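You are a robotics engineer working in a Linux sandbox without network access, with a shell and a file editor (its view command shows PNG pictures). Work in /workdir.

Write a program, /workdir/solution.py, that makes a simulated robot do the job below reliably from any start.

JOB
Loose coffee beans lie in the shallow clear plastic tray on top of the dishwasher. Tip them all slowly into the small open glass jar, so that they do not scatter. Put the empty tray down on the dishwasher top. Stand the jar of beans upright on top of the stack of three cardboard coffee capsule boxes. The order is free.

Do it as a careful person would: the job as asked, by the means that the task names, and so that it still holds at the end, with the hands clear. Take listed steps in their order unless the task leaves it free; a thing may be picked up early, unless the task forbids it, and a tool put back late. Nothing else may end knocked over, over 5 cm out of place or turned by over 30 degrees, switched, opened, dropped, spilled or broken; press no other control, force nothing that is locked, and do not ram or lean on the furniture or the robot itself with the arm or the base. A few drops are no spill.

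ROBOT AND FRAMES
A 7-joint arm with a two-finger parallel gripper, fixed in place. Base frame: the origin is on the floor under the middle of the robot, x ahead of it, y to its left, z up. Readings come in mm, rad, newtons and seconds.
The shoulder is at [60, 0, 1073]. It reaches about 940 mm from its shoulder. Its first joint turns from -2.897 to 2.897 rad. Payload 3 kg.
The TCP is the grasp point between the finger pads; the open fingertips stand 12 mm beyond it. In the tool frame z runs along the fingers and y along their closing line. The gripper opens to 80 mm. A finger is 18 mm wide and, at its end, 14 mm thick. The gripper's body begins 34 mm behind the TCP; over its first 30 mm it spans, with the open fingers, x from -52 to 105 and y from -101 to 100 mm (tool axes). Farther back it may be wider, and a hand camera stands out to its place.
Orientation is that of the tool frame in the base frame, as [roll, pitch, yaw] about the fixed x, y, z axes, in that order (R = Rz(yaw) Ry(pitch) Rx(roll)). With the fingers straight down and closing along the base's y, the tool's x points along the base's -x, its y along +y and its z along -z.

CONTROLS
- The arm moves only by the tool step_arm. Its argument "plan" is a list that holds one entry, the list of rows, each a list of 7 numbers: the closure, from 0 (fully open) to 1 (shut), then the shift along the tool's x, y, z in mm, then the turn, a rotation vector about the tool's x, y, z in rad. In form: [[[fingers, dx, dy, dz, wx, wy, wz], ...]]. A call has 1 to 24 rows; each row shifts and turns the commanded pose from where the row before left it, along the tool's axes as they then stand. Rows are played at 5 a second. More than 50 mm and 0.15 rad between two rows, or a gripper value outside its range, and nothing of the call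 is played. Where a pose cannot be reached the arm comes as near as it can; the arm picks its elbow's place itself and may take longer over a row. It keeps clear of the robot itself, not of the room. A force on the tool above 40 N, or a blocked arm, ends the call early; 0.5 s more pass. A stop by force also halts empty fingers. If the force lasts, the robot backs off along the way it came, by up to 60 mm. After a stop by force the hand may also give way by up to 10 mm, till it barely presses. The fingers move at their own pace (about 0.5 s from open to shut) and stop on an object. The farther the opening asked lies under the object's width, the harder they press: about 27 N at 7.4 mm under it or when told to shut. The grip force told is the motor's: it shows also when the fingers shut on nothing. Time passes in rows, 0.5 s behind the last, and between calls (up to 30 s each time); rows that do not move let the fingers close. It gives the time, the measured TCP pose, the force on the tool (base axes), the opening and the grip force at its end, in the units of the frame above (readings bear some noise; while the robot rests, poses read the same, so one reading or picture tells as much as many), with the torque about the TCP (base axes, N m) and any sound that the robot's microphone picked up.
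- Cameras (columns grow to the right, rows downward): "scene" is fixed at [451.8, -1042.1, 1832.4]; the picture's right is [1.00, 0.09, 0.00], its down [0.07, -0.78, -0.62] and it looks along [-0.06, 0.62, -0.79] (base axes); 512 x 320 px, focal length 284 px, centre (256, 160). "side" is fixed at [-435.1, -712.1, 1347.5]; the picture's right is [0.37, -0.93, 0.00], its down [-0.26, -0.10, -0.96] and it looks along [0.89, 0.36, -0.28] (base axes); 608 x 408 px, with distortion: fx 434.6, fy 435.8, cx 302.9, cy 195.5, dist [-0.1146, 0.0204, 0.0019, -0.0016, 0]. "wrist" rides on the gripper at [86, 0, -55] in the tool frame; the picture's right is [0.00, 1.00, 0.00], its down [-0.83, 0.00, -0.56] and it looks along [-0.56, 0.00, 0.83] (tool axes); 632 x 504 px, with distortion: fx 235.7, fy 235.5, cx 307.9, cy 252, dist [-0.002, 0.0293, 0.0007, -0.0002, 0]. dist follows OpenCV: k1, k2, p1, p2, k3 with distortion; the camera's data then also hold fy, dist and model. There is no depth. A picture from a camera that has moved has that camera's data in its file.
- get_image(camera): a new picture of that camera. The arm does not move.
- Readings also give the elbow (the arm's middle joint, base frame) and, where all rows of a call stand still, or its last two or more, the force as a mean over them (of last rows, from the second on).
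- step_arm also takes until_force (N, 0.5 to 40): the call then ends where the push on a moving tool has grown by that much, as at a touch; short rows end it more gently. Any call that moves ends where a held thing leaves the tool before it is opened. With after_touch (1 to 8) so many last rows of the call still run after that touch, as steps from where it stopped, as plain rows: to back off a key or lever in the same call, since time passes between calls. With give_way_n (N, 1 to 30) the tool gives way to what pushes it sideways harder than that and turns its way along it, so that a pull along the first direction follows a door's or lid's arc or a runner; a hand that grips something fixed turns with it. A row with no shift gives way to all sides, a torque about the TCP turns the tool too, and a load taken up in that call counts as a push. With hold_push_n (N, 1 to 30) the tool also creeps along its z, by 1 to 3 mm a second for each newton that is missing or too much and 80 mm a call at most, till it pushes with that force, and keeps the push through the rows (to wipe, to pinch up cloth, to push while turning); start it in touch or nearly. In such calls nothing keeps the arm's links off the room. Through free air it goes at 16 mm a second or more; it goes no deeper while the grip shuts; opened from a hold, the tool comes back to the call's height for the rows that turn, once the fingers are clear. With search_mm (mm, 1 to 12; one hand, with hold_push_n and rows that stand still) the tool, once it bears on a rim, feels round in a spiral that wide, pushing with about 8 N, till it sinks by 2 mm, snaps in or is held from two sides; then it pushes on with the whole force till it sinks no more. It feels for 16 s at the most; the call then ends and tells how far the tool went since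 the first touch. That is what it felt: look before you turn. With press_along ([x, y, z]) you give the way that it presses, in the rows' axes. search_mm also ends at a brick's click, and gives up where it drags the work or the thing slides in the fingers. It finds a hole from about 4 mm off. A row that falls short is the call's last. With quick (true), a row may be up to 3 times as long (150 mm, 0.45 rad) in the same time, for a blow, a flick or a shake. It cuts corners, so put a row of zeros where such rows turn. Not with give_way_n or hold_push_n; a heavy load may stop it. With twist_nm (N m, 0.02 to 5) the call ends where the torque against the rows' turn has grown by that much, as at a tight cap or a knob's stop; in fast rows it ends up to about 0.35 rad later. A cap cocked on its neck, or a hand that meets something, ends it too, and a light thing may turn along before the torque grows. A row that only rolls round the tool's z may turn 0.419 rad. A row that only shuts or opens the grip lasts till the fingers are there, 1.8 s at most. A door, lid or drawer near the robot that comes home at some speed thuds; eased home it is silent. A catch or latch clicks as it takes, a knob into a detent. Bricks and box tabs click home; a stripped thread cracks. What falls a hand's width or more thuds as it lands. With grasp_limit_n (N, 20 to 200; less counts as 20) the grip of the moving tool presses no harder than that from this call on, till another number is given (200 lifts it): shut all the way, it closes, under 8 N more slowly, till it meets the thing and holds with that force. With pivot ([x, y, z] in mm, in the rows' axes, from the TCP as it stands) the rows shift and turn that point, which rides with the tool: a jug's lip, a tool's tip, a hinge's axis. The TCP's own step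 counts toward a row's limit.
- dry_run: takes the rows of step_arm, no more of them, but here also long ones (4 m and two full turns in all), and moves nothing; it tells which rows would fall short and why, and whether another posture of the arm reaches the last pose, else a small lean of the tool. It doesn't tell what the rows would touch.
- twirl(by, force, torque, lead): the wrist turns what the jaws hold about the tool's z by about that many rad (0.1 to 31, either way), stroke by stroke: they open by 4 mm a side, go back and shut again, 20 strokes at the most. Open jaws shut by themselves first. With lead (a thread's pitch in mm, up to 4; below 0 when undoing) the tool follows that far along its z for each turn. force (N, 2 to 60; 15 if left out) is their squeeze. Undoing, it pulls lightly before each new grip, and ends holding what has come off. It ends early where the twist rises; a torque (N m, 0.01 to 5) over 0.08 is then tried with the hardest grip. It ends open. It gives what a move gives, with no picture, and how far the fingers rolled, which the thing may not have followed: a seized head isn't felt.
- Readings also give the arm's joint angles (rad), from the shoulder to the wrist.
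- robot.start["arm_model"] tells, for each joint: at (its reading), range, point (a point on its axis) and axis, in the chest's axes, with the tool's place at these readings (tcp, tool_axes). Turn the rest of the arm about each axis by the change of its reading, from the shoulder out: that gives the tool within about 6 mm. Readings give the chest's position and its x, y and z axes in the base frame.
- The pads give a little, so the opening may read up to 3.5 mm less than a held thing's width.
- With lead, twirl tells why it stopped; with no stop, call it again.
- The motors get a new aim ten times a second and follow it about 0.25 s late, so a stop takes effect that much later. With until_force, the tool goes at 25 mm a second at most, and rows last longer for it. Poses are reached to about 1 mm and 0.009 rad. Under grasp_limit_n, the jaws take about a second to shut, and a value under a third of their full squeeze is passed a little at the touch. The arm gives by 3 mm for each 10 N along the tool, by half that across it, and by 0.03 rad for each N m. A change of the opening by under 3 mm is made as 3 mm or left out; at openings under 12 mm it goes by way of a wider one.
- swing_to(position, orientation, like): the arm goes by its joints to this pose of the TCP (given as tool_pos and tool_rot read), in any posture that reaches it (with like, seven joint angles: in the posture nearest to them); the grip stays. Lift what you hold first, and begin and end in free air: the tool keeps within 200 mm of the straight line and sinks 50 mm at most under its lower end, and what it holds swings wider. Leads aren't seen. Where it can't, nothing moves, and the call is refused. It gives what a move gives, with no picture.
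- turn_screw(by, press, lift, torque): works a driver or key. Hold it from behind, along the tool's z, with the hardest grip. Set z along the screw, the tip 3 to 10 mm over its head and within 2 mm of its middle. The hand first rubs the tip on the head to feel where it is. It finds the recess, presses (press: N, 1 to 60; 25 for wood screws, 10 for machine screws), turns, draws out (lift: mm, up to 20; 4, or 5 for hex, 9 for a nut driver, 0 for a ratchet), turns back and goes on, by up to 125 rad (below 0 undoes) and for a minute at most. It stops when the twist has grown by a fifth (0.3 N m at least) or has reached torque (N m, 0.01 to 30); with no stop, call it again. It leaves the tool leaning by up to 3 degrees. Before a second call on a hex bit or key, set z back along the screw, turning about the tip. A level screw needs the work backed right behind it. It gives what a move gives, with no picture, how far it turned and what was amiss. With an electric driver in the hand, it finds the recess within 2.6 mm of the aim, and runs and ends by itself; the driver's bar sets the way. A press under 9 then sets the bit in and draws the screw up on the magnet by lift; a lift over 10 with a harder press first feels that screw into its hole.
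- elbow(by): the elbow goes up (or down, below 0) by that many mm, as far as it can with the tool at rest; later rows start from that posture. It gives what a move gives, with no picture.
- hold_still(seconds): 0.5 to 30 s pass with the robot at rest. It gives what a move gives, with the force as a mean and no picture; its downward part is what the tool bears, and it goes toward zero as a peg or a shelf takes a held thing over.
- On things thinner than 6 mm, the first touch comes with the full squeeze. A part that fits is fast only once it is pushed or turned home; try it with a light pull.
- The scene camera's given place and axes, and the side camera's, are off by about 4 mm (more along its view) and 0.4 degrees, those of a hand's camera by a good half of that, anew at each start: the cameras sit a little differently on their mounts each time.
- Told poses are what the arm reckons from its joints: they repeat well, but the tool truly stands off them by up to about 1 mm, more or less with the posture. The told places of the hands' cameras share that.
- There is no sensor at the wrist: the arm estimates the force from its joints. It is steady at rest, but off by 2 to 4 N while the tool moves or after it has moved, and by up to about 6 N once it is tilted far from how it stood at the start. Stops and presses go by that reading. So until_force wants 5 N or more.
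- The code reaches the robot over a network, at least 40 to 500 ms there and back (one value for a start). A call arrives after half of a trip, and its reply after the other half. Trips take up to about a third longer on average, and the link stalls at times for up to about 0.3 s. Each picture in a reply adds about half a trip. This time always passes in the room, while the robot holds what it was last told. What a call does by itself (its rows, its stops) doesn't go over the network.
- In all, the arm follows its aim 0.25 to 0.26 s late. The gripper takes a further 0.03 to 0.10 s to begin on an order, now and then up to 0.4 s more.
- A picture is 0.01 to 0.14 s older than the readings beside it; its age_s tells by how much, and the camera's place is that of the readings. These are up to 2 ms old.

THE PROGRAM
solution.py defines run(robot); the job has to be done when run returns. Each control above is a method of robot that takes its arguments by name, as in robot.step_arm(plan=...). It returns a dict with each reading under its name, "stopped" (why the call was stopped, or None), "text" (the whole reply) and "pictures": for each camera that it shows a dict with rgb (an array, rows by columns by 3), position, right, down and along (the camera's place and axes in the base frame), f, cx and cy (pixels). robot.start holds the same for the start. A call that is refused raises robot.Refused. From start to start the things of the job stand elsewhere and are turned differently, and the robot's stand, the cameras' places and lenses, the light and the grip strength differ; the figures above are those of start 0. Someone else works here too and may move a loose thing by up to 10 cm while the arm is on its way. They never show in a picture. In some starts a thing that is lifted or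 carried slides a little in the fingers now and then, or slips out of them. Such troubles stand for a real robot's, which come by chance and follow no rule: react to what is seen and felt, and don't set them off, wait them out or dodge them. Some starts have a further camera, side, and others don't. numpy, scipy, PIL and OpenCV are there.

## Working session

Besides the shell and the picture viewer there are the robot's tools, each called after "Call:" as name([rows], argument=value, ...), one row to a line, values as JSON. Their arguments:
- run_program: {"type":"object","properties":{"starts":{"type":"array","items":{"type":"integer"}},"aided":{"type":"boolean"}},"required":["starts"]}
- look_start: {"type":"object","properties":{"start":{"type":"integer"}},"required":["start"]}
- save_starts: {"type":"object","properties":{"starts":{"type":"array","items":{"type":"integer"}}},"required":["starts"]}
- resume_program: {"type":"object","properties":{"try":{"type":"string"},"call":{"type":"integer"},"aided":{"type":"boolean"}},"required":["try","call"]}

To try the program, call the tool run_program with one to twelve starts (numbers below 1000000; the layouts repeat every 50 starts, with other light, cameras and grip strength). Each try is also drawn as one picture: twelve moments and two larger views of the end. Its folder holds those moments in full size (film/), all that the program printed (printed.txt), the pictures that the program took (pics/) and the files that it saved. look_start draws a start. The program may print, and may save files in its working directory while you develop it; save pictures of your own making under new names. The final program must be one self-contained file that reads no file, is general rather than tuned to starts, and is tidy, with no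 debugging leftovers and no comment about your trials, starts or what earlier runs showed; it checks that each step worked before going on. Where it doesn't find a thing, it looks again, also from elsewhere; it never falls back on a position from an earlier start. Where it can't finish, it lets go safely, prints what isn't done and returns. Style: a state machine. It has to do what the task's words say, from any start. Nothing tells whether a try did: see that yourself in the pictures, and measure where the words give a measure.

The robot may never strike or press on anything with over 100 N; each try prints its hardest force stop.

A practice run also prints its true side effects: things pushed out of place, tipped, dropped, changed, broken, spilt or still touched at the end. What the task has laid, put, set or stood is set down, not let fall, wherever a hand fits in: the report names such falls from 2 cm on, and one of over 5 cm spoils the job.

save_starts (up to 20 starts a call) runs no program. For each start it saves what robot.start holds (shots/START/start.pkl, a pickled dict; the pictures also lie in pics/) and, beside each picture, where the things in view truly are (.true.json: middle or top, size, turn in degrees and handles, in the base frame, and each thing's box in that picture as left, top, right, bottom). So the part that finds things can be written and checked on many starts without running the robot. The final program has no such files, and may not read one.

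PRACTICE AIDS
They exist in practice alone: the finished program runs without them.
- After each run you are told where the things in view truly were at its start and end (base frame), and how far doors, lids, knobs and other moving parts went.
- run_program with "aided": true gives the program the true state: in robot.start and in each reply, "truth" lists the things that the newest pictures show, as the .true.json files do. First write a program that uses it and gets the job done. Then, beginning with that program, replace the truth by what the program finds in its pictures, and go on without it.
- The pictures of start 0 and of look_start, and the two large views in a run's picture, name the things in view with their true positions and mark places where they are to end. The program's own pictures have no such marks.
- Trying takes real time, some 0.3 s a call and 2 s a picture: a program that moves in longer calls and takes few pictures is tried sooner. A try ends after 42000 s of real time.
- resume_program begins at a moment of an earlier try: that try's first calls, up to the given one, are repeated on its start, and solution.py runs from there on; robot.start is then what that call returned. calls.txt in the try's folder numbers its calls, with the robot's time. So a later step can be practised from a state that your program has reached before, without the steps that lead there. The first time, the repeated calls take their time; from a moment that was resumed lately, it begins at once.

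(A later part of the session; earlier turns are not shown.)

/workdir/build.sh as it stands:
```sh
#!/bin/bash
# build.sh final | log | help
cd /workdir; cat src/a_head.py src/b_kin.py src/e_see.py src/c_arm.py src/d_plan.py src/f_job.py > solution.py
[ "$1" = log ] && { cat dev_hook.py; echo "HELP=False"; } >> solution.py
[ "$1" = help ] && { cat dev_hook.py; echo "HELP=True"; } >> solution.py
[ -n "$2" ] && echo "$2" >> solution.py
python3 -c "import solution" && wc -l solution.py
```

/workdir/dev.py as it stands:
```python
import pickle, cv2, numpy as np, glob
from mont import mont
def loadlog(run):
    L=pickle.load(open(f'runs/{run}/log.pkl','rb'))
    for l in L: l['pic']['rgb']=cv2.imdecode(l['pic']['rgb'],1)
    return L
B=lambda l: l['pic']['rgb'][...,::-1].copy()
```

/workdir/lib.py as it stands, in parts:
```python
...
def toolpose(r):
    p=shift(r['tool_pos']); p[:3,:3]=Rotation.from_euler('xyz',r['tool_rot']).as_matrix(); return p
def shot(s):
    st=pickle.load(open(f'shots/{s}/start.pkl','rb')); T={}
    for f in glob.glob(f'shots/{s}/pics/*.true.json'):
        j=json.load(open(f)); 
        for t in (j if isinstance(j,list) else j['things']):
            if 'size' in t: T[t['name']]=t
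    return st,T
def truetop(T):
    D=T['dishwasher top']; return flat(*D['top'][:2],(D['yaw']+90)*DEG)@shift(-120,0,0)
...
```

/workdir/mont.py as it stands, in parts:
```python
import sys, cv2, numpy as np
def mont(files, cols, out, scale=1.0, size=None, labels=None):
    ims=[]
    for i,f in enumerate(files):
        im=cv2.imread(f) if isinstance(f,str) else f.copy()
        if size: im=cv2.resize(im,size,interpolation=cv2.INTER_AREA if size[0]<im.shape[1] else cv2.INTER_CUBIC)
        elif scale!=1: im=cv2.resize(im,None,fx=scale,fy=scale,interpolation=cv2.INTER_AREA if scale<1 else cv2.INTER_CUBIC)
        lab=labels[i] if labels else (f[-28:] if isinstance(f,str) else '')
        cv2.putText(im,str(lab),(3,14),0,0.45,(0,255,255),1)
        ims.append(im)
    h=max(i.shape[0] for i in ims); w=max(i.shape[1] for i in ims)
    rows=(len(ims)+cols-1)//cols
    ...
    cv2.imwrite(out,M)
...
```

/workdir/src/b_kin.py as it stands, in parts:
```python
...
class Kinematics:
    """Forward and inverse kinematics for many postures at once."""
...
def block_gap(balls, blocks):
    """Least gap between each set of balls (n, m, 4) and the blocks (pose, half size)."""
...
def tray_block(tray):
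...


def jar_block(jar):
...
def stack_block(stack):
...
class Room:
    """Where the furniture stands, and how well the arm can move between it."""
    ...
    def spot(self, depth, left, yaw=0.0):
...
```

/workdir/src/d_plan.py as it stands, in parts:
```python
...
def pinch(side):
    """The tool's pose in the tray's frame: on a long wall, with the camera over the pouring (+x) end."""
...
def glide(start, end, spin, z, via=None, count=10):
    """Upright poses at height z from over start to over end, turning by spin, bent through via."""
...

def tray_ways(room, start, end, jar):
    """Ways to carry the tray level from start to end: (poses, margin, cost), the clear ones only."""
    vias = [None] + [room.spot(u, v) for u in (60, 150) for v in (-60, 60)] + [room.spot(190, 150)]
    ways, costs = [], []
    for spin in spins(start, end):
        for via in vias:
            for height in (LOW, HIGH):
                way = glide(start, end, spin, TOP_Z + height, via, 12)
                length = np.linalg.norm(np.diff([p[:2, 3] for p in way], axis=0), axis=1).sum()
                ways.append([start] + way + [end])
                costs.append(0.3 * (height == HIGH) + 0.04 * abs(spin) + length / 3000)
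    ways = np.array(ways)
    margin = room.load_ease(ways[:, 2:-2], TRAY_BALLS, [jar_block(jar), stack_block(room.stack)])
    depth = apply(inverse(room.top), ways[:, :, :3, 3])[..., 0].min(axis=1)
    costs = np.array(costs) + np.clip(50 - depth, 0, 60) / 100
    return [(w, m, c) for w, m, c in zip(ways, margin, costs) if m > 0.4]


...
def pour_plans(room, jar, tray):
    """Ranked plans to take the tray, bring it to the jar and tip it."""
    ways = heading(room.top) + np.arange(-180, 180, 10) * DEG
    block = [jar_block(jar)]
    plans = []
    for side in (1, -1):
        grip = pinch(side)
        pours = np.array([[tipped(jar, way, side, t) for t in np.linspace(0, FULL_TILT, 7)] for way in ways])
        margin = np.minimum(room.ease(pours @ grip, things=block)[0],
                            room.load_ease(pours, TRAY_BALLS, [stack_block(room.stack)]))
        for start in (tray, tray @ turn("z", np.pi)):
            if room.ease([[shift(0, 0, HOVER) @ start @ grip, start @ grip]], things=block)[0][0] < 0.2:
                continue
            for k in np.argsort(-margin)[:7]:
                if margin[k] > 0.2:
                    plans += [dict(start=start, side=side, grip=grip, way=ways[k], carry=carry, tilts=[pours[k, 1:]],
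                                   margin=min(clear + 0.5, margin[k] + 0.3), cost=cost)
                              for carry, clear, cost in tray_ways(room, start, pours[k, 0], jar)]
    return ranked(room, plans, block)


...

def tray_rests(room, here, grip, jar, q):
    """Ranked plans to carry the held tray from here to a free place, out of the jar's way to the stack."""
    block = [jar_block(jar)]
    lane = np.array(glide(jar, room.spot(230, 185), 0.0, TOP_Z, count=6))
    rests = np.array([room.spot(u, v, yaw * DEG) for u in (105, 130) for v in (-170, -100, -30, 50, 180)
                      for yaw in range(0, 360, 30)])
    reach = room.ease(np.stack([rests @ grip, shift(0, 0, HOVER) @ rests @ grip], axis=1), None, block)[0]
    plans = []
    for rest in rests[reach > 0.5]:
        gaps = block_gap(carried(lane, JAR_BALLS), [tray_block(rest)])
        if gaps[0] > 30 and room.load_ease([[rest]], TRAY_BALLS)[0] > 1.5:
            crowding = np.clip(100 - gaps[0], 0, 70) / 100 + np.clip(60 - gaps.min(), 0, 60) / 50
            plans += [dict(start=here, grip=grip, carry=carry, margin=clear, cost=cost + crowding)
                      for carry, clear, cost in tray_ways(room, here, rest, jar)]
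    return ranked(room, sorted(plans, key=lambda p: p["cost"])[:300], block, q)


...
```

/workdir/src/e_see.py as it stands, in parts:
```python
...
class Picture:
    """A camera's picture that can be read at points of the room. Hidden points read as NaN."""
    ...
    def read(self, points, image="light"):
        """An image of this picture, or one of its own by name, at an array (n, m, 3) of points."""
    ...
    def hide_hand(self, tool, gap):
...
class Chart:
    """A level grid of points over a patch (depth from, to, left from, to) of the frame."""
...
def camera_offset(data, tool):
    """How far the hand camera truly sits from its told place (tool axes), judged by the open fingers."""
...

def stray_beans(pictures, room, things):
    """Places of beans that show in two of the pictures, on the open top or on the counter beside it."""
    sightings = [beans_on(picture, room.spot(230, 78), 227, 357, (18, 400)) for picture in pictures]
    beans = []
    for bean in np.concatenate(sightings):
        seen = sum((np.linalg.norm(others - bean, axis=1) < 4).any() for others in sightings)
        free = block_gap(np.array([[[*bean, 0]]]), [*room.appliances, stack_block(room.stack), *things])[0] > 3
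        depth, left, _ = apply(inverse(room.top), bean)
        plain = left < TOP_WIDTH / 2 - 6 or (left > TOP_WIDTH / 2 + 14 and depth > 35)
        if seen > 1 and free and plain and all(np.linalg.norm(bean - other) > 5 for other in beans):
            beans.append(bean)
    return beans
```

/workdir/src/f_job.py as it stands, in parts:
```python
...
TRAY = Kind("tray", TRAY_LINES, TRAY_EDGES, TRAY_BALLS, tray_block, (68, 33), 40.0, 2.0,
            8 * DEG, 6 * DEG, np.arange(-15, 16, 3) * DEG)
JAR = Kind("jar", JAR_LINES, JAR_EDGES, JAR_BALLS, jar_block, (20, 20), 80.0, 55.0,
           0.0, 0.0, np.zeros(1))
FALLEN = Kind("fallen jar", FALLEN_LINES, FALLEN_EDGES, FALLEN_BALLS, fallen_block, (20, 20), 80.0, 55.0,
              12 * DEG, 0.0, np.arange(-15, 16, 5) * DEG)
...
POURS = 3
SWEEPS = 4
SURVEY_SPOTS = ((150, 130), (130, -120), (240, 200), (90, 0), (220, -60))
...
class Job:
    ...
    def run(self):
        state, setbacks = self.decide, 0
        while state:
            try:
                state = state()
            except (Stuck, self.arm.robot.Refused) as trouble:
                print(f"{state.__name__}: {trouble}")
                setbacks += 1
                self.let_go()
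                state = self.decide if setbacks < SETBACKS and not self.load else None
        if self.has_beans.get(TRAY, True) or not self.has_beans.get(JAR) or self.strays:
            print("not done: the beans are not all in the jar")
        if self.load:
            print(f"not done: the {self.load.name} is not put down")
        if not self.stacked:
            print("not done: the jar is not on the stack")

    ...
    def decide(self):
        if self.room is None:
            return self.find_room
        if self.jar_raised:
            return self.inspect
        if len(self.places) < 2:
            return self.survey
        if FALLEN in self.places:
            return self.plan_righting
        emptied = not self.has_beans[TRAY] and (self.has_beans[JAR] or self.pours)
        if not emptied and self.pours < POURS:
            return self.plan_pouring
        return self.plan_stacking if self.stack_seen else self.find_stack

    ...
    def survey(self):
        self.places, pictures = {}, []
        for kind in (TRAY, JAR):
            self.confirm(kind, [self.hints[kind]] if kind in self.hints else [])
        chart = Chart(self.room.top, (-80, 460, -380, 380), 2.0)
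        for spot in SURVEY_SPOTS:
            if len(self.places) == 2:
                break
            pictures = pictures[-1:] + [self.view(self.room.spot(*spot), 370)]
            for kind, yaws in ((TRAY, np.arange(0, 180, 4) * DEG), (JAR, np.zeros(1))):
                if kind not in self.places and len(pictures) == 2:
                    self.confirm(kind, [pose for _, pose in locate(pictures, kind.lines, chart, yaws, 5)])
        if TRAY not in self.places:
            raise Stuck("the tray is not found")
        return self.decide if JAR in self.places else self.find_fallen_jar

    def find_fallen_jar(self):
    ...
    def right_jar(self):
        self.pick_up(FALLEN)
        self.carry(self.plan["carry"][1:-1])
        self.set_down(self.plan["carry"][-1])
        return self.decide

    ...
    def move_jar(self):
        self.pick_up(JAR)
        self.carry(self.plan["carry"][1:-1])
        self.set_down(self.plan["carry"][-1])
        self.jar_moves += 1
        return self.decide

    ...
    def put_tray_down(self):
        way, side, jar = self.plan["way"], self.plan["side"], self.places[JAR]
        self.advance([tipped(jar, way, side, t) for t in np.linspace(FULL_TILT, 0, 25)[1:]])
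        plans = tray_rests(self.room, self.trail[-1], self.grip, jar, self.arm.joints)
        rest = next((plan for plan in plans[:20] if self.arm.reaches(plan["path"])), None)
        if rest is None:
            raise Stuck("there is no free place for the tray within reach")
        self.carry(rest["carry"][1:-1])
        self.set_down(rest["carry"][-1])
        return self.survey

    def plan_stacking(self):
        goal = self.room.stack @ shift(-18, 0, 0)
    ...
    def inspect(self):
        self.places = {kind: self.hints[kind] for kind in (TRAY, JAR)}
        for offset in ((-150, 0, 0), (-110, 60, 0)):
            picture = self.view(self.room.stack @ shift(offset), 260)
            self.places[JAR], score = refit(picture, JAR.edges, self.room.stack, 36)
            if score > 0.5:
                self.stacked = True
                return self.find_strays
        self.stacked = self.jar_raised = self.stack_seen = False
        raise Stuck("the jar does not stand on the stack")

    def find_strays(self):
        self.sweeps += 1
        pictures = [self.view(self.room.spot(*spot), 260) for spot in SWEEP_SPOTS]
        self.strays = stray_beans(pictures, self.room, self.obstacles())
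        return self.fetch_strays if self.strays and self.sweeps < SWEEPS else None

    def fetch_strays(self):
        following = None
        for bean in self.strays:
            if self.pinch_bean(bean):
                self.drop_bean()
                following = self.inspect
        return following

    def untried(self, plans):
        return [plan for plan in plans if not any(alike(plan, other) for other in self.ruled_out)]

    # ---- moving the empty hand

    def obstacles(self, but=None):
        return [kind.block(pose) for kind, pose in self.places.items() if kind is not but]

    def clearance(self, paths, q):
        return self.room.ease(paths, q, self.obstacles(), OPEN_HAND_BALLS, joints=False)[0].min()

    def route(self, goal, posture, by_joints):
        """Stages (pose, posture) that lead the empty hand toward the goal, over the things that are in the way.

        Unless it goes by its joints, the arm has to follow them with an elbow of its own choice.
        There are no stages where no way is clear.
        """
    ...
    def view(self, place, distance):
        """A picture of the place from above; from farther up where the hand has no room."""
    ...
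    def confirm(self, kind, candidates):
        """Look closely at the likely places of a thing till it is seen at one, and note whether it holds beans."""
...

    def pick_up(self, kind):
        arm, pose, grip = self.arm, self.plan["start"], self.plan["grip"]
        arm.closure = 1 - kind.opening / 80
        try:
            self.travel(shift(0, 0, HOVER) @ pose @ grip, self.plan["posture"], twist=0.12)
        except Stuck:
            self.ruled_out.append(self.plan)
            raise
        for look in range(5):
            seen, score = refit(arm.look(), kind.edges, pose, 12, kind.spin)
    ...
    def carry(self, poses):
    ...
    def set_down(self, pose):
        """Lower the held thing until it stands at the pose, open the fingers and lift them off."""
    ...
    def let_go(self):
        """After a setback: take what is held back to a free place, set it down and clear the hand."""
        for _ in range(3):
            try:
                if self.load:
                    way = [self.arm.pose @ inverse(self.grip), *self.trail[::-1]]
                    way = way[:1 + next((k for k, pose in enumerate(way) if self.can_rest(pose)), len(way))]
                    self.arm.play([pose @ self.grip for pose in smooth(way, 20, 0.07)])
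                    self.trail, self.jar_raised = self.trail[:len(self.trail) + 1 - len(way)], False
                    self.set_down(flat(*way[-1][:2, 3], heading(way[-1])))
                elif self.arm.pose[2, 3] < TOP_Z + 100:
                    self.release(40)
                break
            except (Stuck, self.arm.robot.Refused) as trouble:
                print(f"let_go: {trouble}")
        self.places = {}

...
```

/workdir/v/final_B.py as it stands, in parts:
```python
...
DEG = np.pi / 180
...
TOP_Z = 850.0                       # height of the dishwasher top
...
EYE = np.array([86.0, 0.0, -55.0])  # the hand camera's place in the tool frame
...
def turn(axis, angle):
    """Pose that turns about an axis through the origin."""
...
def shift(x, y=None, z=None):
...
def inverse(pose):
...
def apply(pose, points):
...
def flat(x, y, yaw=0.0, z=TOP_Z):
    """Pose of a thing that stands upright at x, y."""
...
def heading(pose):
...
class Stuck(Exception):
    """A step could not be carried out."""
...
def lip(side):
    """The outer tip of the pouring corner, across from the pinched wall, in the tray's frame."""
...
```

View /workdir/v/p306.png

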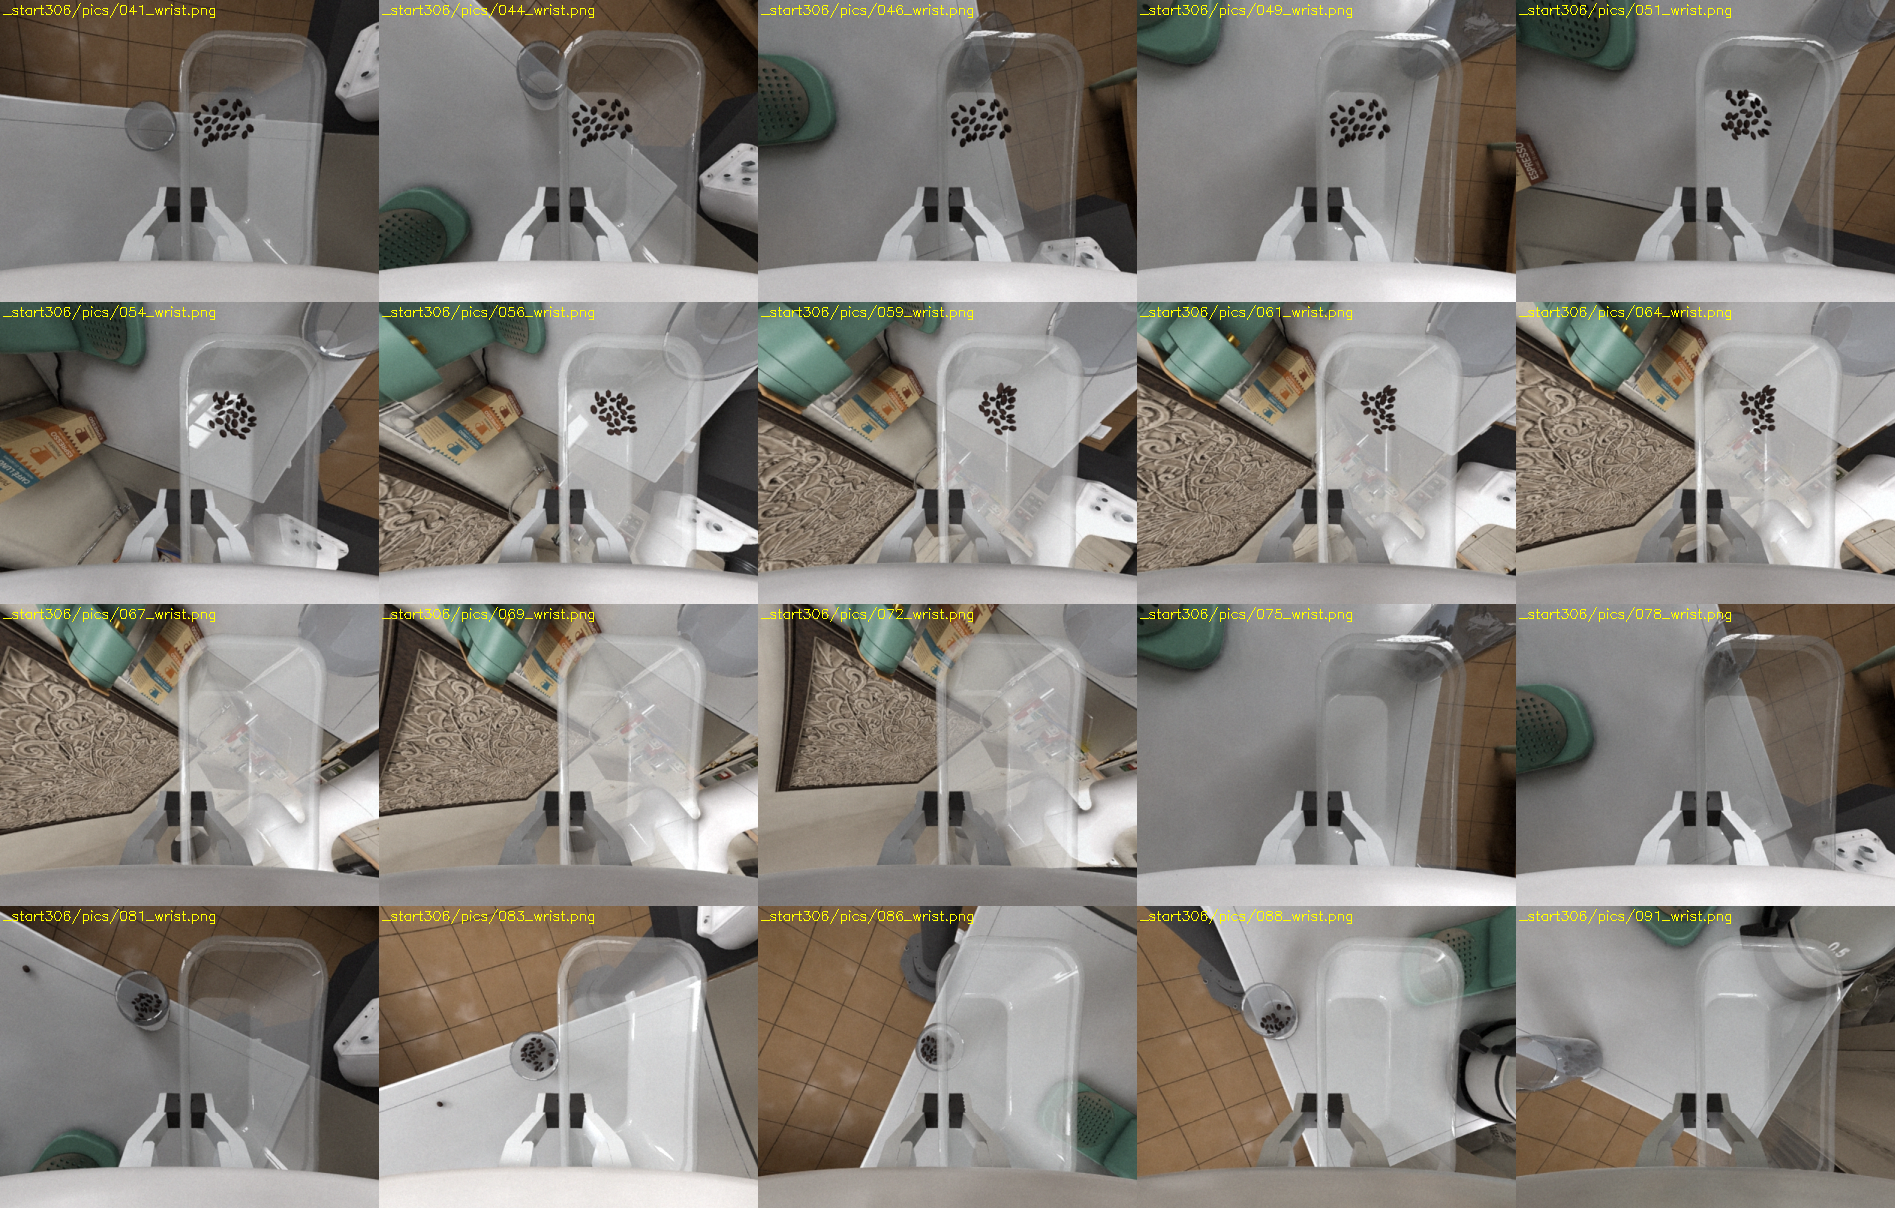

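```bash
cd /workdir && python3 - <<'E'
p='src/f_job.py'; s=open(p).read()
def rep(a,b):
    global s
    assert s.count(a)==1,(a,s.count(a)); s=s.replace(a,b)
rep("""        if self.jar_raised:
            return self.inspect
        if len(self.places) < 2:
            return self.survey
""","""        if self.jar_raised and JAR not in self.places:
            return self.inspect
        if len(self.places) < 2:
            return self.survey
        if self.stacked:
            return self.find_strays
""")
rep("""        self.places, pictures = {}, []
        for kind in (TRAY, JAR):
            self.confirm(kind, [self.hints[kind]] if kind in self.hints else [])
        chart = Chart(self.room.top, (-80, 460, -380, 380), 2.0)
""","""        for kind in (TRAY, JAR):
            if kind in self.hints and kind not in self.places:
                self.confirm(kind, [self.hints[kind]])
        chart, pictures = Chart(self.room.top, (-80, 460, -380, 380), 2.0), []
""")
rep("""        self.pick_up(FALLEN)
        self.carry(self.plan["carry"][1:-1])
        self.set_down(self.plan["carry"][-1])
""","""        self.move(FALLEN)
""")
rep("""        self.pick_up(JAR)
        self.carry(self.plan["carry"][1:-1])
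        self.set_down(self.plan["carry"][-1])
        self.jar_moves""","""        self.move(JAR)
        self.jar_moves""")
rep("""        self.set_down(rest["carry"][-1])
        return self.survey
""","""        self.set_down(rest["carry"][-1])
        self.places = {}
        return self.survey
""")
rep("""        self.places = {kind: self.hints[kind] for kind in (TRAY, JAR)}
        for offset""","""        self.places = {JAR: self.hints[JAR]}
        for offset""")
rep("""                self.stacked = True
                return self.find_strays
""","""                self.stacked = True
                return self.decide
""")
rep("""stray_beans(pictures, self.room, self.obstacles())""","""stray_beans(pictures, self.room)""")
rep("""                following = self.inspect
        return following
""","""                following = self.inspect
        return following or self.plan_clearing

    def plan_clearing(self):
        tray = self.places[TRAY]
        beside = [bean for bean in self.strays if block_gap(np.array([[[*bean, 0]]]), [tray_block(tray)])[0] < 50]
        if not beside or self.has_beans[TRAY]:
            return None
        plans = self.untried([plan for side in (1, -1) for start in (tray, tray @ turn("z", np.pi))
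                              for plan in tray_rests(self.room, start, pinch(side), flat(*beside[0][:2]))])
        if not plans:
            raise Stuck("there is no way to move the tray from the stray beans")
        self.plan = max(plans, key=lambda plan: plan["worth"])
        return self.move_tray

    def move_tray(self):
        self.move(TRAY)
        return self.find_strays
""")
rep("""    def pick_up(self, kind):
""","""    def move(self, kind):
        self.pick_up(kind)
        self.carry(self.plan["carry"][1:-1])
        self.set_down(self.plan["carry"][-1])

    def pick_up(self, kind):
""")
rep("""                    self.trail, self.jar_raised = self.trail[:len(self.trail) + 1 - len(way)], False
""","""                    self.trail, self.jar_raised = self.trail[:len(self.trail) + 1 - len(way)], self.stacked
""")
rep("""        if not self.stacked:
            print""","""        if TRAY not in self.places:
            print("not done: the tray is not seen standing on the dishwasher top")
        if not self.stacked:
            print""")
rep("SWEEPS = 4","SWEEPS = 5")
open(p,'w').write(s)
p='src/d_plan.py'; s=open(p).read()
rep('''def tray_rests(room, here, grip, jar, q):
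    """Ranked plans to carry the held tray from here to a free place, out of the jar's way to the stack."""
    block = [jar_block(jar)]
    lane = np.array(glide(jar, room.spot(230, 185), 0.0, TOP_Z, count=6))
''','''def tray_rests(room, here, grip, spot, q=None):
    """Ranked plans to carry the tray from here to a free place, leaving a jar's room from the spot to the stack."""
    block = [jar_block(spot)]
    lane = np.array(glide(spot, room.spot(230, 185), 0.0, TOP_Z, count=6))
''')
rep("tray_ways(room, here, rest, jar)]","tray_ways(room, here, rest, spot)]")
open(p,'w').write(s)
p='src/e_see.py'; s=open(p).read()
rep("def stray_beans(pictures, room, things):","def stray_beans(pictures, room):")
rep("stack_block(room.stack), *things])[0] > 3","stack_block(room.stack)])[0] > 3")
open(p,'w').write(s)
E
./build.sh final; cat > t_stray2.py <<'E'
from lib import *
C=np.eye(4); C[:3,:3]=np.array([[0,1,0],[-.829,0,-.559],[-.559,0,.829]]).T; C[:3,3]=EYE
def load(f):
    d=json.load(open(f)); d['rgb']=cv2.imread(f[:-5]+'.png')[...,::-1]; return d
for d in sorted(glob.glob('runs/029_*')+glob.glob('runs/03[01]_*')):
    if '241' in d: continue
    st,T=shot(int(d.split('start')[1])%50); room=Room(Kinematics(st),truetop(T)); fs=sorted(glob.glob(d+'/pics/*wrist.json'))
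    f0=load(fs[0]); p=Picture(f0); tool=p.pose@inverse(C); off=camera_offset(f0,tool); P=[]
    for f in fs[-6:]:
        x=load(f); tool=Picture(x).pose@inverse(C); p=Picture(x,tool[:3,:3]@off); p.hide_hand(tool,80); P.append(p)
    b=stray_beans(P,room); print(d[5:],[apply(inverse(room.top),x).round() for x in b],end='; ')
    if b:
        tray=flat(292,-710,-149*DEG); t0=time.process_time()
        plans=[plan for side in (1, -1) for start in (tray, tray @ turn("z", np.pi)) for plan in tray_rests(room, start, pinch(side), flat(*b[0][:2]))]
        p=max(plans,key=lambda p:p['worth']); print(len(plans),p['margin'],p['worth'],apply(inverse(room.top),p['carry'][-1][:3,3]),p['carry'][3][2,3],time.process_time()-t0)
E
python3 t_stray2.py
```

```text
1541 solution.py
029_start242 []; 029_start243 []; 029_start244 []; 029_start245 []; 029_start246 []; 029_start247 []; 029_start248 []; 029_start249 []; 029_start251 []; 030_start268 []; 030_start288 []; 030_start291 []; 031_start301 []; 031_start302 []; 031_start303 []; 031_start304 []; 031_start305 []; 031_start306 [array([  47., -154.,    3.])]; Traceback (most recent call last):
  File "/workdir/t_stray2.py", line 15, in <module>
    p=max(plans,key=lambda p:p['worth']); print(len(plans),p['margin'],p['worth'],apply(inverse(room.top),p['carry'][-1][:3,3]),p['carry'][3][2,3],time.process_time()-t0)
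ValueError: max() iterable argument is empty
```

```bash
cd /workdir && python3 - <<'E'
def rep(a,b):
    global s
    assert s.count(a)==1,(a,s.count(a)); s=s.replace(a,b)
p='src/d_plan.py'; s=open(p).read()
rep("def tray_ways(room, start, end, jar):","def tray_ways(room, start, end, things):")
rep("TRAY_BALLS, [jar_block(jar), stack_block(room.stack)])","TRAY_BALLS, [*things, stack_block(room.stack)])")
rep("tray_ways(room, start, pours[k, 0], jar)]","tray_ways(room, start, pours[k, 0], block)]")
rep("def tray_rests(room, here, grip, spot, q=None):","def tray_rests(room, here, grip, spot, things, q=None):")
rep("""    block = [jar_block(spot)]
""","")
rep("@ rests @ grip], axis=1), None, block)[0]","@ rests @ grip], axis=1), None, things)[0]")
rep("tray_ways(room, here, rest, spot)]","tray_ways(room, here, rest, things)]")
rep("[:300], block, q)","[:300], things, q)")
open(p,'w').write(s)
p='src/f_job.py'; s=open(p).read()
rep("self.grip, jar, self.arm.joints)","self.grip, jar, [jar_block(jar)], self.arm.joints)")
rep("pinch(side), flat(*beside[0][:2]))])","pinch(side), shift(beside[0]), [])])")
open(p,'w').write(s)
E
sed -i 's/flat(\*b\[0\]\[:2\]))/shift(b[0]),[])/' t_stray2.py; ./build.sh final; python3 t_stray2.py; cat mkresume.py
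```

```text
1540 solution.py
029_start242 []; 029_start243 []; 029_start244 []; 029_start245 []; 029_start246 []; 029_start247 []; 029_start248 []; 029_start249 []; 029_start251 []; 030_start268 []; 030_start288 []; 030_start291 []; 031_start301 []; 031_start302 []; 031_start303 []; 031_start304 []; 031_start305 []; 031_start306 [array([  47., -154.,    3.])]; 172 2.05384752092192 0.6479207744862264 [105. 180.   0.] 872.0 3.6206525099999993
031_start307 []; 031_start308 []; 031_start309 []; 031_start310 []; """mkresume.py RUN CALL 'python to run with job': solution.py that restores the job's state from a logged try."""
import sys,subprocess
from lib import *
run,call,code=sys.argv[1],int(sys.argv[2]),sys.argv[3]
(_,L),=logs(sys.argv[4] if len(sys.argv)>4 else run); off=L[0]['off']
L=loadlog(run)
for x in L: x['off']=off
l=[x for x in L if x['call']<=call][-1]
st,_=shot(int(run.split('start')[1])%50)
A=lambda m:'None' if m is None else 'np.array(%r)'%np.round(m,6).tolist()
subprocess.run(['./build.sh','log','SETBACKS=8'])
open('solution.py','a').write(f'''
_Job=Job
class Job(_Job):
    def __init__(s,robot):
        global camera_offset
        camera_offset=lambda *a:{A(l['off'])}
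        robot.start={{**{ {k:st[k] for k in ('arm_model','chest position','chest axes')} !r},**robot.r.start}}
        robot.start['pictures']={{c:None for c in {sorted({x['cam'] for x in L})!r}}}
        _Job.__init__(s,robot); s.arm.closure={1.0 if l['load'] else 0.0}
        s.room=Room(s.kin,{A(l['top'])}); s.load={(l['load'] or 'None').upper() if l['load'] else None}; s.grip={A(l['grip'])}
        s.places={{{', '.join(k.upper()+':'+A(v) for k,v in l['places'].items())}}}; s.hints=dict(s.places); s.plan=dict(grip={A(l['plangrip'])})
        job=s
        {code}
''')
```

```bash
cd /workdir && cat > mkres2.py <<'E'
"""mkres2.py RUN 'code': solution.py that resumes an unlogged try, with the room taken from the layout's truth."""
import sys,subprocess
from lib import *
run,code=sys.argv[1],sys.argv[2]
st,T=shot(int(run.split('start')[1])%50)
C=np.eye(4); C[:3,:3]=np.array([[0,1,0],[-.829,0,-.559],[-.559,0,.829]]).T; C[:3,3]=EYE
f=sorted(glob.glob(f'runs/{run}/pics/*wrist.json'))[0]; d=json.load(open(f)); d['rgb']=cv2.imread(f[:-5]+'.png')[...,::-1]
off=camera_offset(d,toolpose(st) if np.linalg.norm(apply(toolpose(st),EYE)-d['position'])<1 else Picture(d).pose@inverse(C)); print(off)
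A=lambda m:'np.array(%r)'%np.round(m,6).tolist()
subprocess.run(['./build.sh','log','SETBACKS=6'])
open('solution.py','a').write(f'''
_Job=Job
class Job(_Job):
    def __init__(s,robot):
        global camera_offset
        camera_offset=lambda *a:{A(off)}
        robot.start={{**{ {k:st[k] for k in ('arm_model','chest position','chest axes')} !r},**robot.r.start}}
        robot.start['pictures']={{c:None for c in ('scene','wrist')}}
        _Job.__init__(s,robot); s.room=Room(s.kin,{A(truetop(T))}); job=s
        {code}
''')
E
python3 mkres2.py 031_start306 "job.hints={JAR:flat(670,-317,0,1117),TRAY:flat(292,-710,-149*DEG)}; job.has_beans={JAR:True,TRAY:False}; job.pours=1; job.jar_raised=job.stack_seen=True"
```

```text
1595 solution.py
[-0.45 -0.65 -4.1 ]
```

Call:
resume_program(try="031_start306", call=110)

```text
start 306: the program ran to its end; ended at 284 s after 59 calls; force stops 0; side effects: none; picture: runs/033_start306/film.png
truly, at the start (base frame, mm): food box middle [271.0, -671.0, 880.0], turned -125.0 degrees; yoghurt jar middle [195.0, -532.0, 885.0], turned -97.0 degrees; dishwasher top top [285.0, -540.0, 850.0], turned -90.0 degrees; sealed box of medium roast capsules middle [688.0, -317.0, 1072.0], turned -90.0 degrees; capsule lid middle [500.0, -542.0, 1099.0], turned to -0.0 degrees (shut 0.0, open 85.0)
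truly, at the end (base frame, mm): food box middle [270.0, -361.0, 880.0], turned -120.0 degrees; yoghurt jar middle [670.0, -317.0, 1152.0], turned -97.0 degrees; dishwasher top top [285.0, -540.0, 850.0], turned -90.0 degrees; sealed box of medium roast capsules middle [688.0, -317.0, 1072.0], turned -90.0 degrees; kettle switch middle [452.0, -657.0, 888.0], turned to 0.0 degrees (shut 0.0, open 14.0); kettle lid middle [523.0, -736.0, 1074.0], turned to -0.0 degrees (shut 0.0, open 82.0); glass kettle middle [501.0, -711.0, 973.0], turned 132.0 degrees; capsule lid middle [500.0, -542.0, 1099.0], turned to -0.0 degrees (shut 0.0, open 85.0); kettle base middle [525.0, -738.0, 861.0], turned 132.0 degrees; coffee machine middle [569.0, -551.0, 973.0], turned -97.0 degrees; coffee machine lungo button middle [607.0, -587.0, 1098.0], slid to -0.0 (shut 0.0, open 3.0); coffee machine espresso button middle [611.0, -556.0, 1098.0], slid to -0.0 (shut 0.0, open 3.0); coffee machine power button middle [615.0, -525.0, 1098.0], slid to -0.0 (shut 0.0, open 3.0); dishwasher programme dial middle [156.0, -318.0, 790.0], turned to 0.0 degrees (shut 0.0, open 120.0)
truly, parts that move: capsule lid turns from 0 (shut) to 85 (open) degrees: -0 at the start, -0 to -0 on the way, -0 at the end; coffee machine power button slides from 0 (shut) to 3 (open) mm: -0 at the start, -0 to -0 on the way, -0 at the end; coffee machine espresso button slides from 0 (shut) to 3 (open) mm: -0 at the start, -0 to -0 on the way, -0 at the end; coffee machine lungo button slides from 0 (shut) to 3 (open) mm: -0 at the start, -0 to -0 on the way, -0 at the end; kettle lid turns from 0 (shut) to 82 (open) degrees: -0 at the start, -0 to -0 on the way, -0 at the end; kettle switch turns from 0 (shut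) to 14 (open) degrees: 0 at the start, 0 to 0 on the way, 0 at the end; dishwasher start button slides from 0 (shut) to 3 (open) mm: -0 at the start, -0 to -0 on the way, -0 at the end; dishwasher programme dial turns from 0 (shut) to 120 (open) degrees: 0 at the start, 0 to 0 on the way, 0 at the end
```

```bash
cd /workdir && ./build.sh final; awk 'length>120' solution.py; python3 - <<'E'
from lib import *
L=loadlog('033_start306'); W=[l for l in L if l['cam']=='wrist' and l['name']!='start']
print([(l['call'],l['name'].split('/')[0]) for l in W])
sel=[l for l in W if 'fetch' in l['name'] or 'inspect' in l['name']]+W[-2:]
mont([np.ascontiguousarray(l['pic']['rgb'][...,::-1]) for l in sel],4,'v/a.png',0.6,labels=[l['name'] for l in sel])
E
```

```text
1540 solution.py
[(2, 'inspect'), (4, 'survey'), (6, 'find_strays'), (12, 'find_strays'), (14, 'find_strays'), (16, 'find_strays'), (18, 'find_strays'), (20, 'find_strays'), (28, 'move_tray'), (30, 'move_tray'), (33, 'move_tray'), (36, 'move_tray'), (38, 'move_tray'), (40, 'move_tray'), (42, 'move_tray'), (44, 'move_tray'), (47, 'move_tray'), (49, 'find_strays'), (51, 'find_strays'), (53, 'find_strays'), (55, 'find_strays'), (57, 'find_strays'), (59, 'find_strays')]
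```

View /workdir/v/a.png

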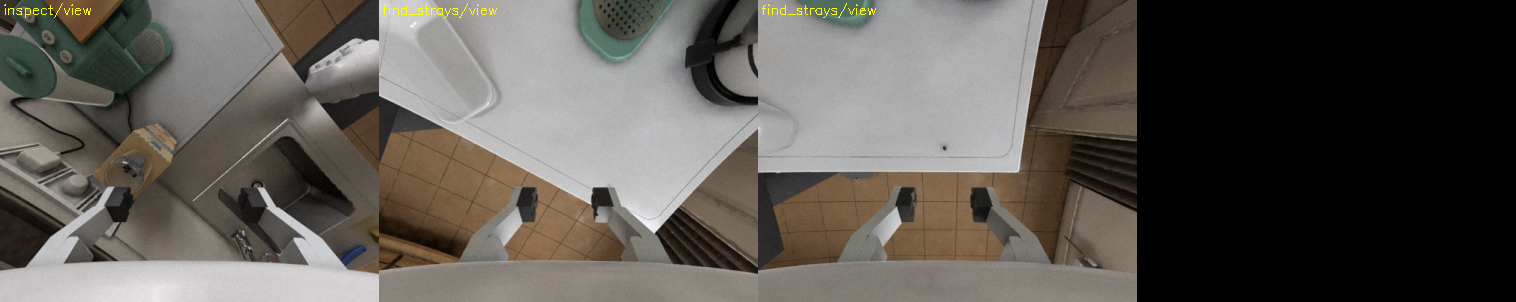

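```bash
cd /workdir && cat > t_stray3.py <<'E'
from lib import *
C=np.eye(4); C[:3,:3]=np.array([[0,1,0],[-.829,0,-.559],[-.559,0,.829]]).T; C[:3,3]=EYE
def load(f):
    d=json.load(open(f)); d['rgb']=cv2.imread(f[:-5]+'.png')[...,::-1]; return d
for d in sorted(glob.glob('runs/029_*')+glob.glob('runs/03[013]_*')):
    if '241' in d: continue
    st,T=shot(int(d.split('start')[1])%50); room=Room(Kinematics(st),truetop(T)); fs=sorted(glob.glob(d+'/pics/*wrist.json'))
    f0=load(fs[0]); p=Picture(f0); tool=p.pose@inverse(C); off=camera_offset(f0,tool); P=[]
    for f in fs[-6:]:
        x=load(f); tool=Picture(x).pose@inverse(C); p=Picture(x,tool[:3,:3]@off); p.hide_hand(tool,80); P.append(p)
    out=[]
    for k,p in enumerate(P):
        for b in stray_beans([p,p],room):
            ray=np.c_[np.linspace(b,p.pose[:3,3],30)[3:],np.zeros(27)]; g=block_gap(ray[None],[*room.appliances,stack_block(room.stack)])[0]
            if g>0: out.append('%d:(%d,%d)d%d'%(k,*apply(inverse(room.top),b)[:2],np.linalg.norm((b-p.pose[:3,3])[:2])))
            else: out.append('x')
    print(d[5:],' '.join(out))
E
python3 t_stray3.py
```

```text
029_start242 
029_start243 
029_start244 
029_start245 
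029_start246 
029_start247 
029_start248 
029_start249 
029_start251 
030_start268 
030_start288 
030_start291 
031_start301 
031_start302 0:(110,350)d248 0:(125,365)d243 0:(170,292)d167 0:(178,417)d244 0:(192,432)d248 0:(227,413)d215 0:(234,357)d163 0:(250,372)d168 1:(169,414)d186 1:(170,389)d161 1:(257,387)d167 2:(245,408)d189 2:(282,402)d218 2:(302,429)d248 2:(315,373)d237 2:(391,377)d311 2:(383,413)d315 2:(449,389)d371 3:(160,291)d167 3:(177,274)d161 3:(194,332)d219 3:(205,431)d314 3:(219,350)d248 3:(223,229)d161 3:(243,248)d189 3:(233,336)d243 3:(239,210)d166 3:(280,242)d217 3:(285,281)d242 3:(300,268)d247 3:(381,252)d313 3:(447,227)d368 4:(14,216)d245 4:(17,187)d218 4:(33,221)d241 4:(35,137)d167 4:(54,164)d181 4:(57,143)d160 4:(107,240)d241 4:(116,210)d211 4:(123,161)d162 4:(126,245)d246 4:(138,217)d217 4:(144,165)d166 4:(234,353)d368 4:(239,384)d399 5:(9,157)d323 5:(49,59)d218 5:(53,89)d245 5:(55,7)d166 5:(73,88)d241 5:(78,38)d191 5:(77,7)d160 5:(144,7)d161 5:(149,88)d241 5:(151,57)d211 5:(167,6)d166 5:(169,89)d246 5:(172,57)d217
031_start303 
031_start304 
031_start305 
031_start306 4:(47,-154)d178 5:(47,-152)d63
031_start307 
031_start308 
031_start309 
031_start310 
033_start306 0:(83,246)d237 0:(87,228)d231 0:(134,100)d220 0:(139,231)d180 0:(151,77)d220 0:(157,261)d167 0:(156,113)d194 0:(160,243)d160 0:(195,120)d159 0:(200,98)d169 1:(19,110)d215 1:(27,85)d224 1:(18,241)d180 1:(36,270)d166 1:(40,252)d159 1:(46,-158)d416 1:(74,129)d159 1:(79,106)d170 2:(47,93)d208 2:(71,141)d158 2:(82,93)d205 2:(90,129)d168 3:(26,-58)d207 3:(28,-9)d159 3:(44,-26)d170 4:(20,-175)d207 4:(35,-128)d159 4:(46,-147)d169 5:(48,-153)d59
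```

```bash
cd /workdir && python3 - <<'E'
def rep(a,b):
    global s
    assert s.count(a)==1,(a,s.count(a)); s=s.replace(a,b)
p='src/e_see.py'; s=open(p).read()
rep('''def stray_beans(pictures, room):
    """Places of beans that show in two of the pictures, on''','''def stray_beans(pictures, room, least):
    """Places of beans that show in at least so many pictures, on''')
rep("if seen > 1 and free","if seen >= least and free")
open(p,'w').write(s)
p='src/f_job.py'; s=open(p).read()
rep("""        self.strays = stray_beans(pictures, self.room)
""","""        pictures += [self.view(shift(bean), 220) for bean in stray_beans(pictures, self.room, 1)[:4]]
        self.strays = stray_beans(pictures, self.room, 2)
""")
open(p,'w').write(s)
import glob
from mont import mont
f=sorted(glob.glob('runs/031_start302/pics/*wrist.png')); print(len(f)); g=sorted(glob.glob('runs/029_start243/pics/*wrist.png')); print(len(g))
mont(f[22:62:2]+g[14:74:3],8,'v/a.png',0.38)
E
```

```text
66
81
```

View /workdir/v/a.png

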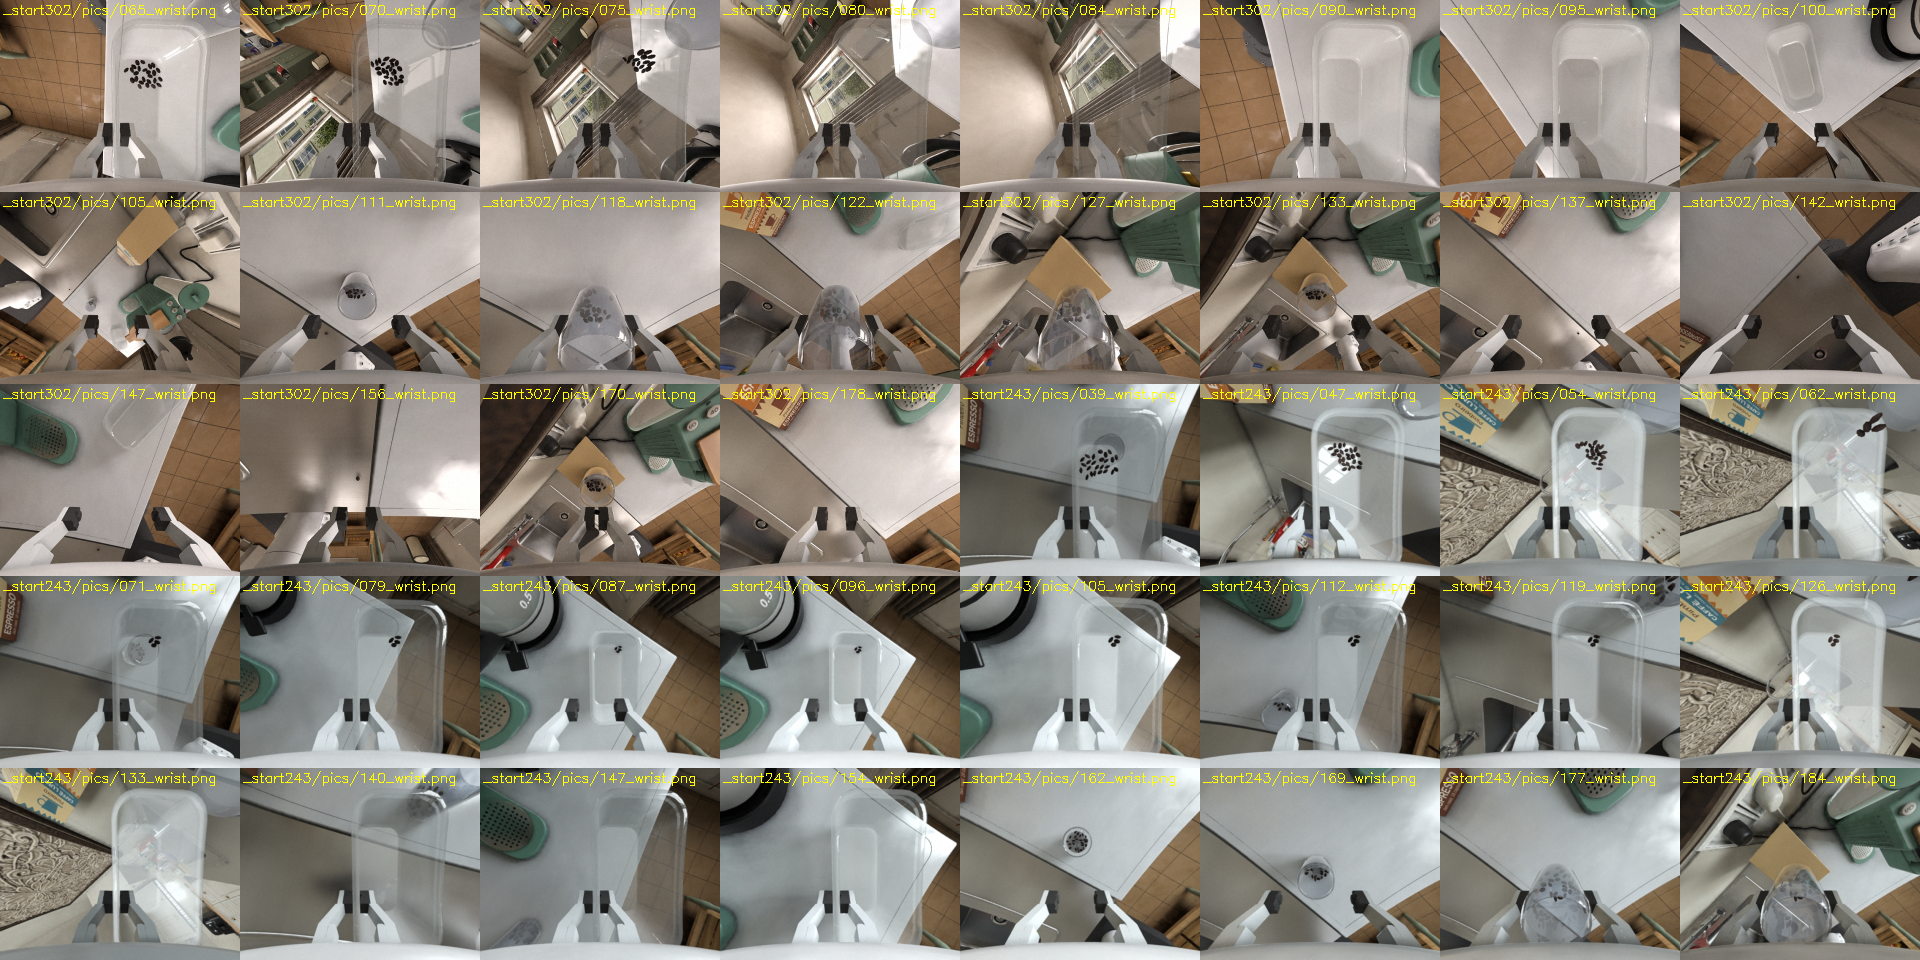

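```bash
cd /workdir && cat > t_lip.py <<'E'
from lib import *
import sys
C=np.eye(4); C[:3,:3]=np.array([[0,1,0],[-.829,0,-.559],[-.559,0,.829]]).T; C[:3,3]=EYE
ims=[];labs=[]
for d in sorted(sum((glob.glob('runs/'+a) for a in sys.argv[1:]),[])):
    st,T=shot(int(d.split('start')[1])%50); top=truetop(T); first=True
    for f in sorted(glob.glob(d+'/pics/*wrist.json')):
        x=json.load(open(f)); P=np.eye(4); P[:3,:3]=np.array([x['right'],x['down'],x['along']]).T; P[:3,3]=x['position']; tool=P@inverse(C)
        for side in (1,-1):
            tray=tool@inverse(pinch(side)); tilt=np.arccos(tray[2,2])/DEG; L=apply(tray,lip(side))
            if tilt>92 and abs(L[2]-923)<12:
                im=cv2.imread(f[:-5]+'.png'); crop=im[0:240,310:630] if side*(-1)<0 else im[0:240,0:320]
                way=np.arctan2(tray[1,2],tray[0,2])-heading(top)
                if first and d[-3:] in('302','306'): print(d,'lip',apply(inverse(top),L).round(),'way',np.round([np.cos(way),np.sin(way)],2)); first=False
                dark=(cv2.cvtColor(crop,cv2.COLOR_BGR2GRAY)[20:130,110:280] if side>0 else cv2.cvtColor(crop,cv2.COLOR_BGR2GRAY)[20:130,40:210])
                if (dark<45).sum()>150: ims.append(crop); labs.append('%s %d'%(d[-3:],round(tilt)))
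print(len(ims)); mont(ims[:30],6,'v/a.png',labels=labs)
E
python3 t_lip.py '029_*' '03[01]_*'
```

```text
runs/031_start302 lip [147. 164.  73.] way [0.65 0.76]
runs/031_start306 lip [33. 16. 73.] way [-0.65 -0.76]
30/workdir/t_lip.py:10: RuntimeWarning: invalid value encountered in arccos
  tray=tool@inverse(pinch(side)); tilt=np.arccos(tray[2,2])/DEG; L=apply(tray,lip(side))
```

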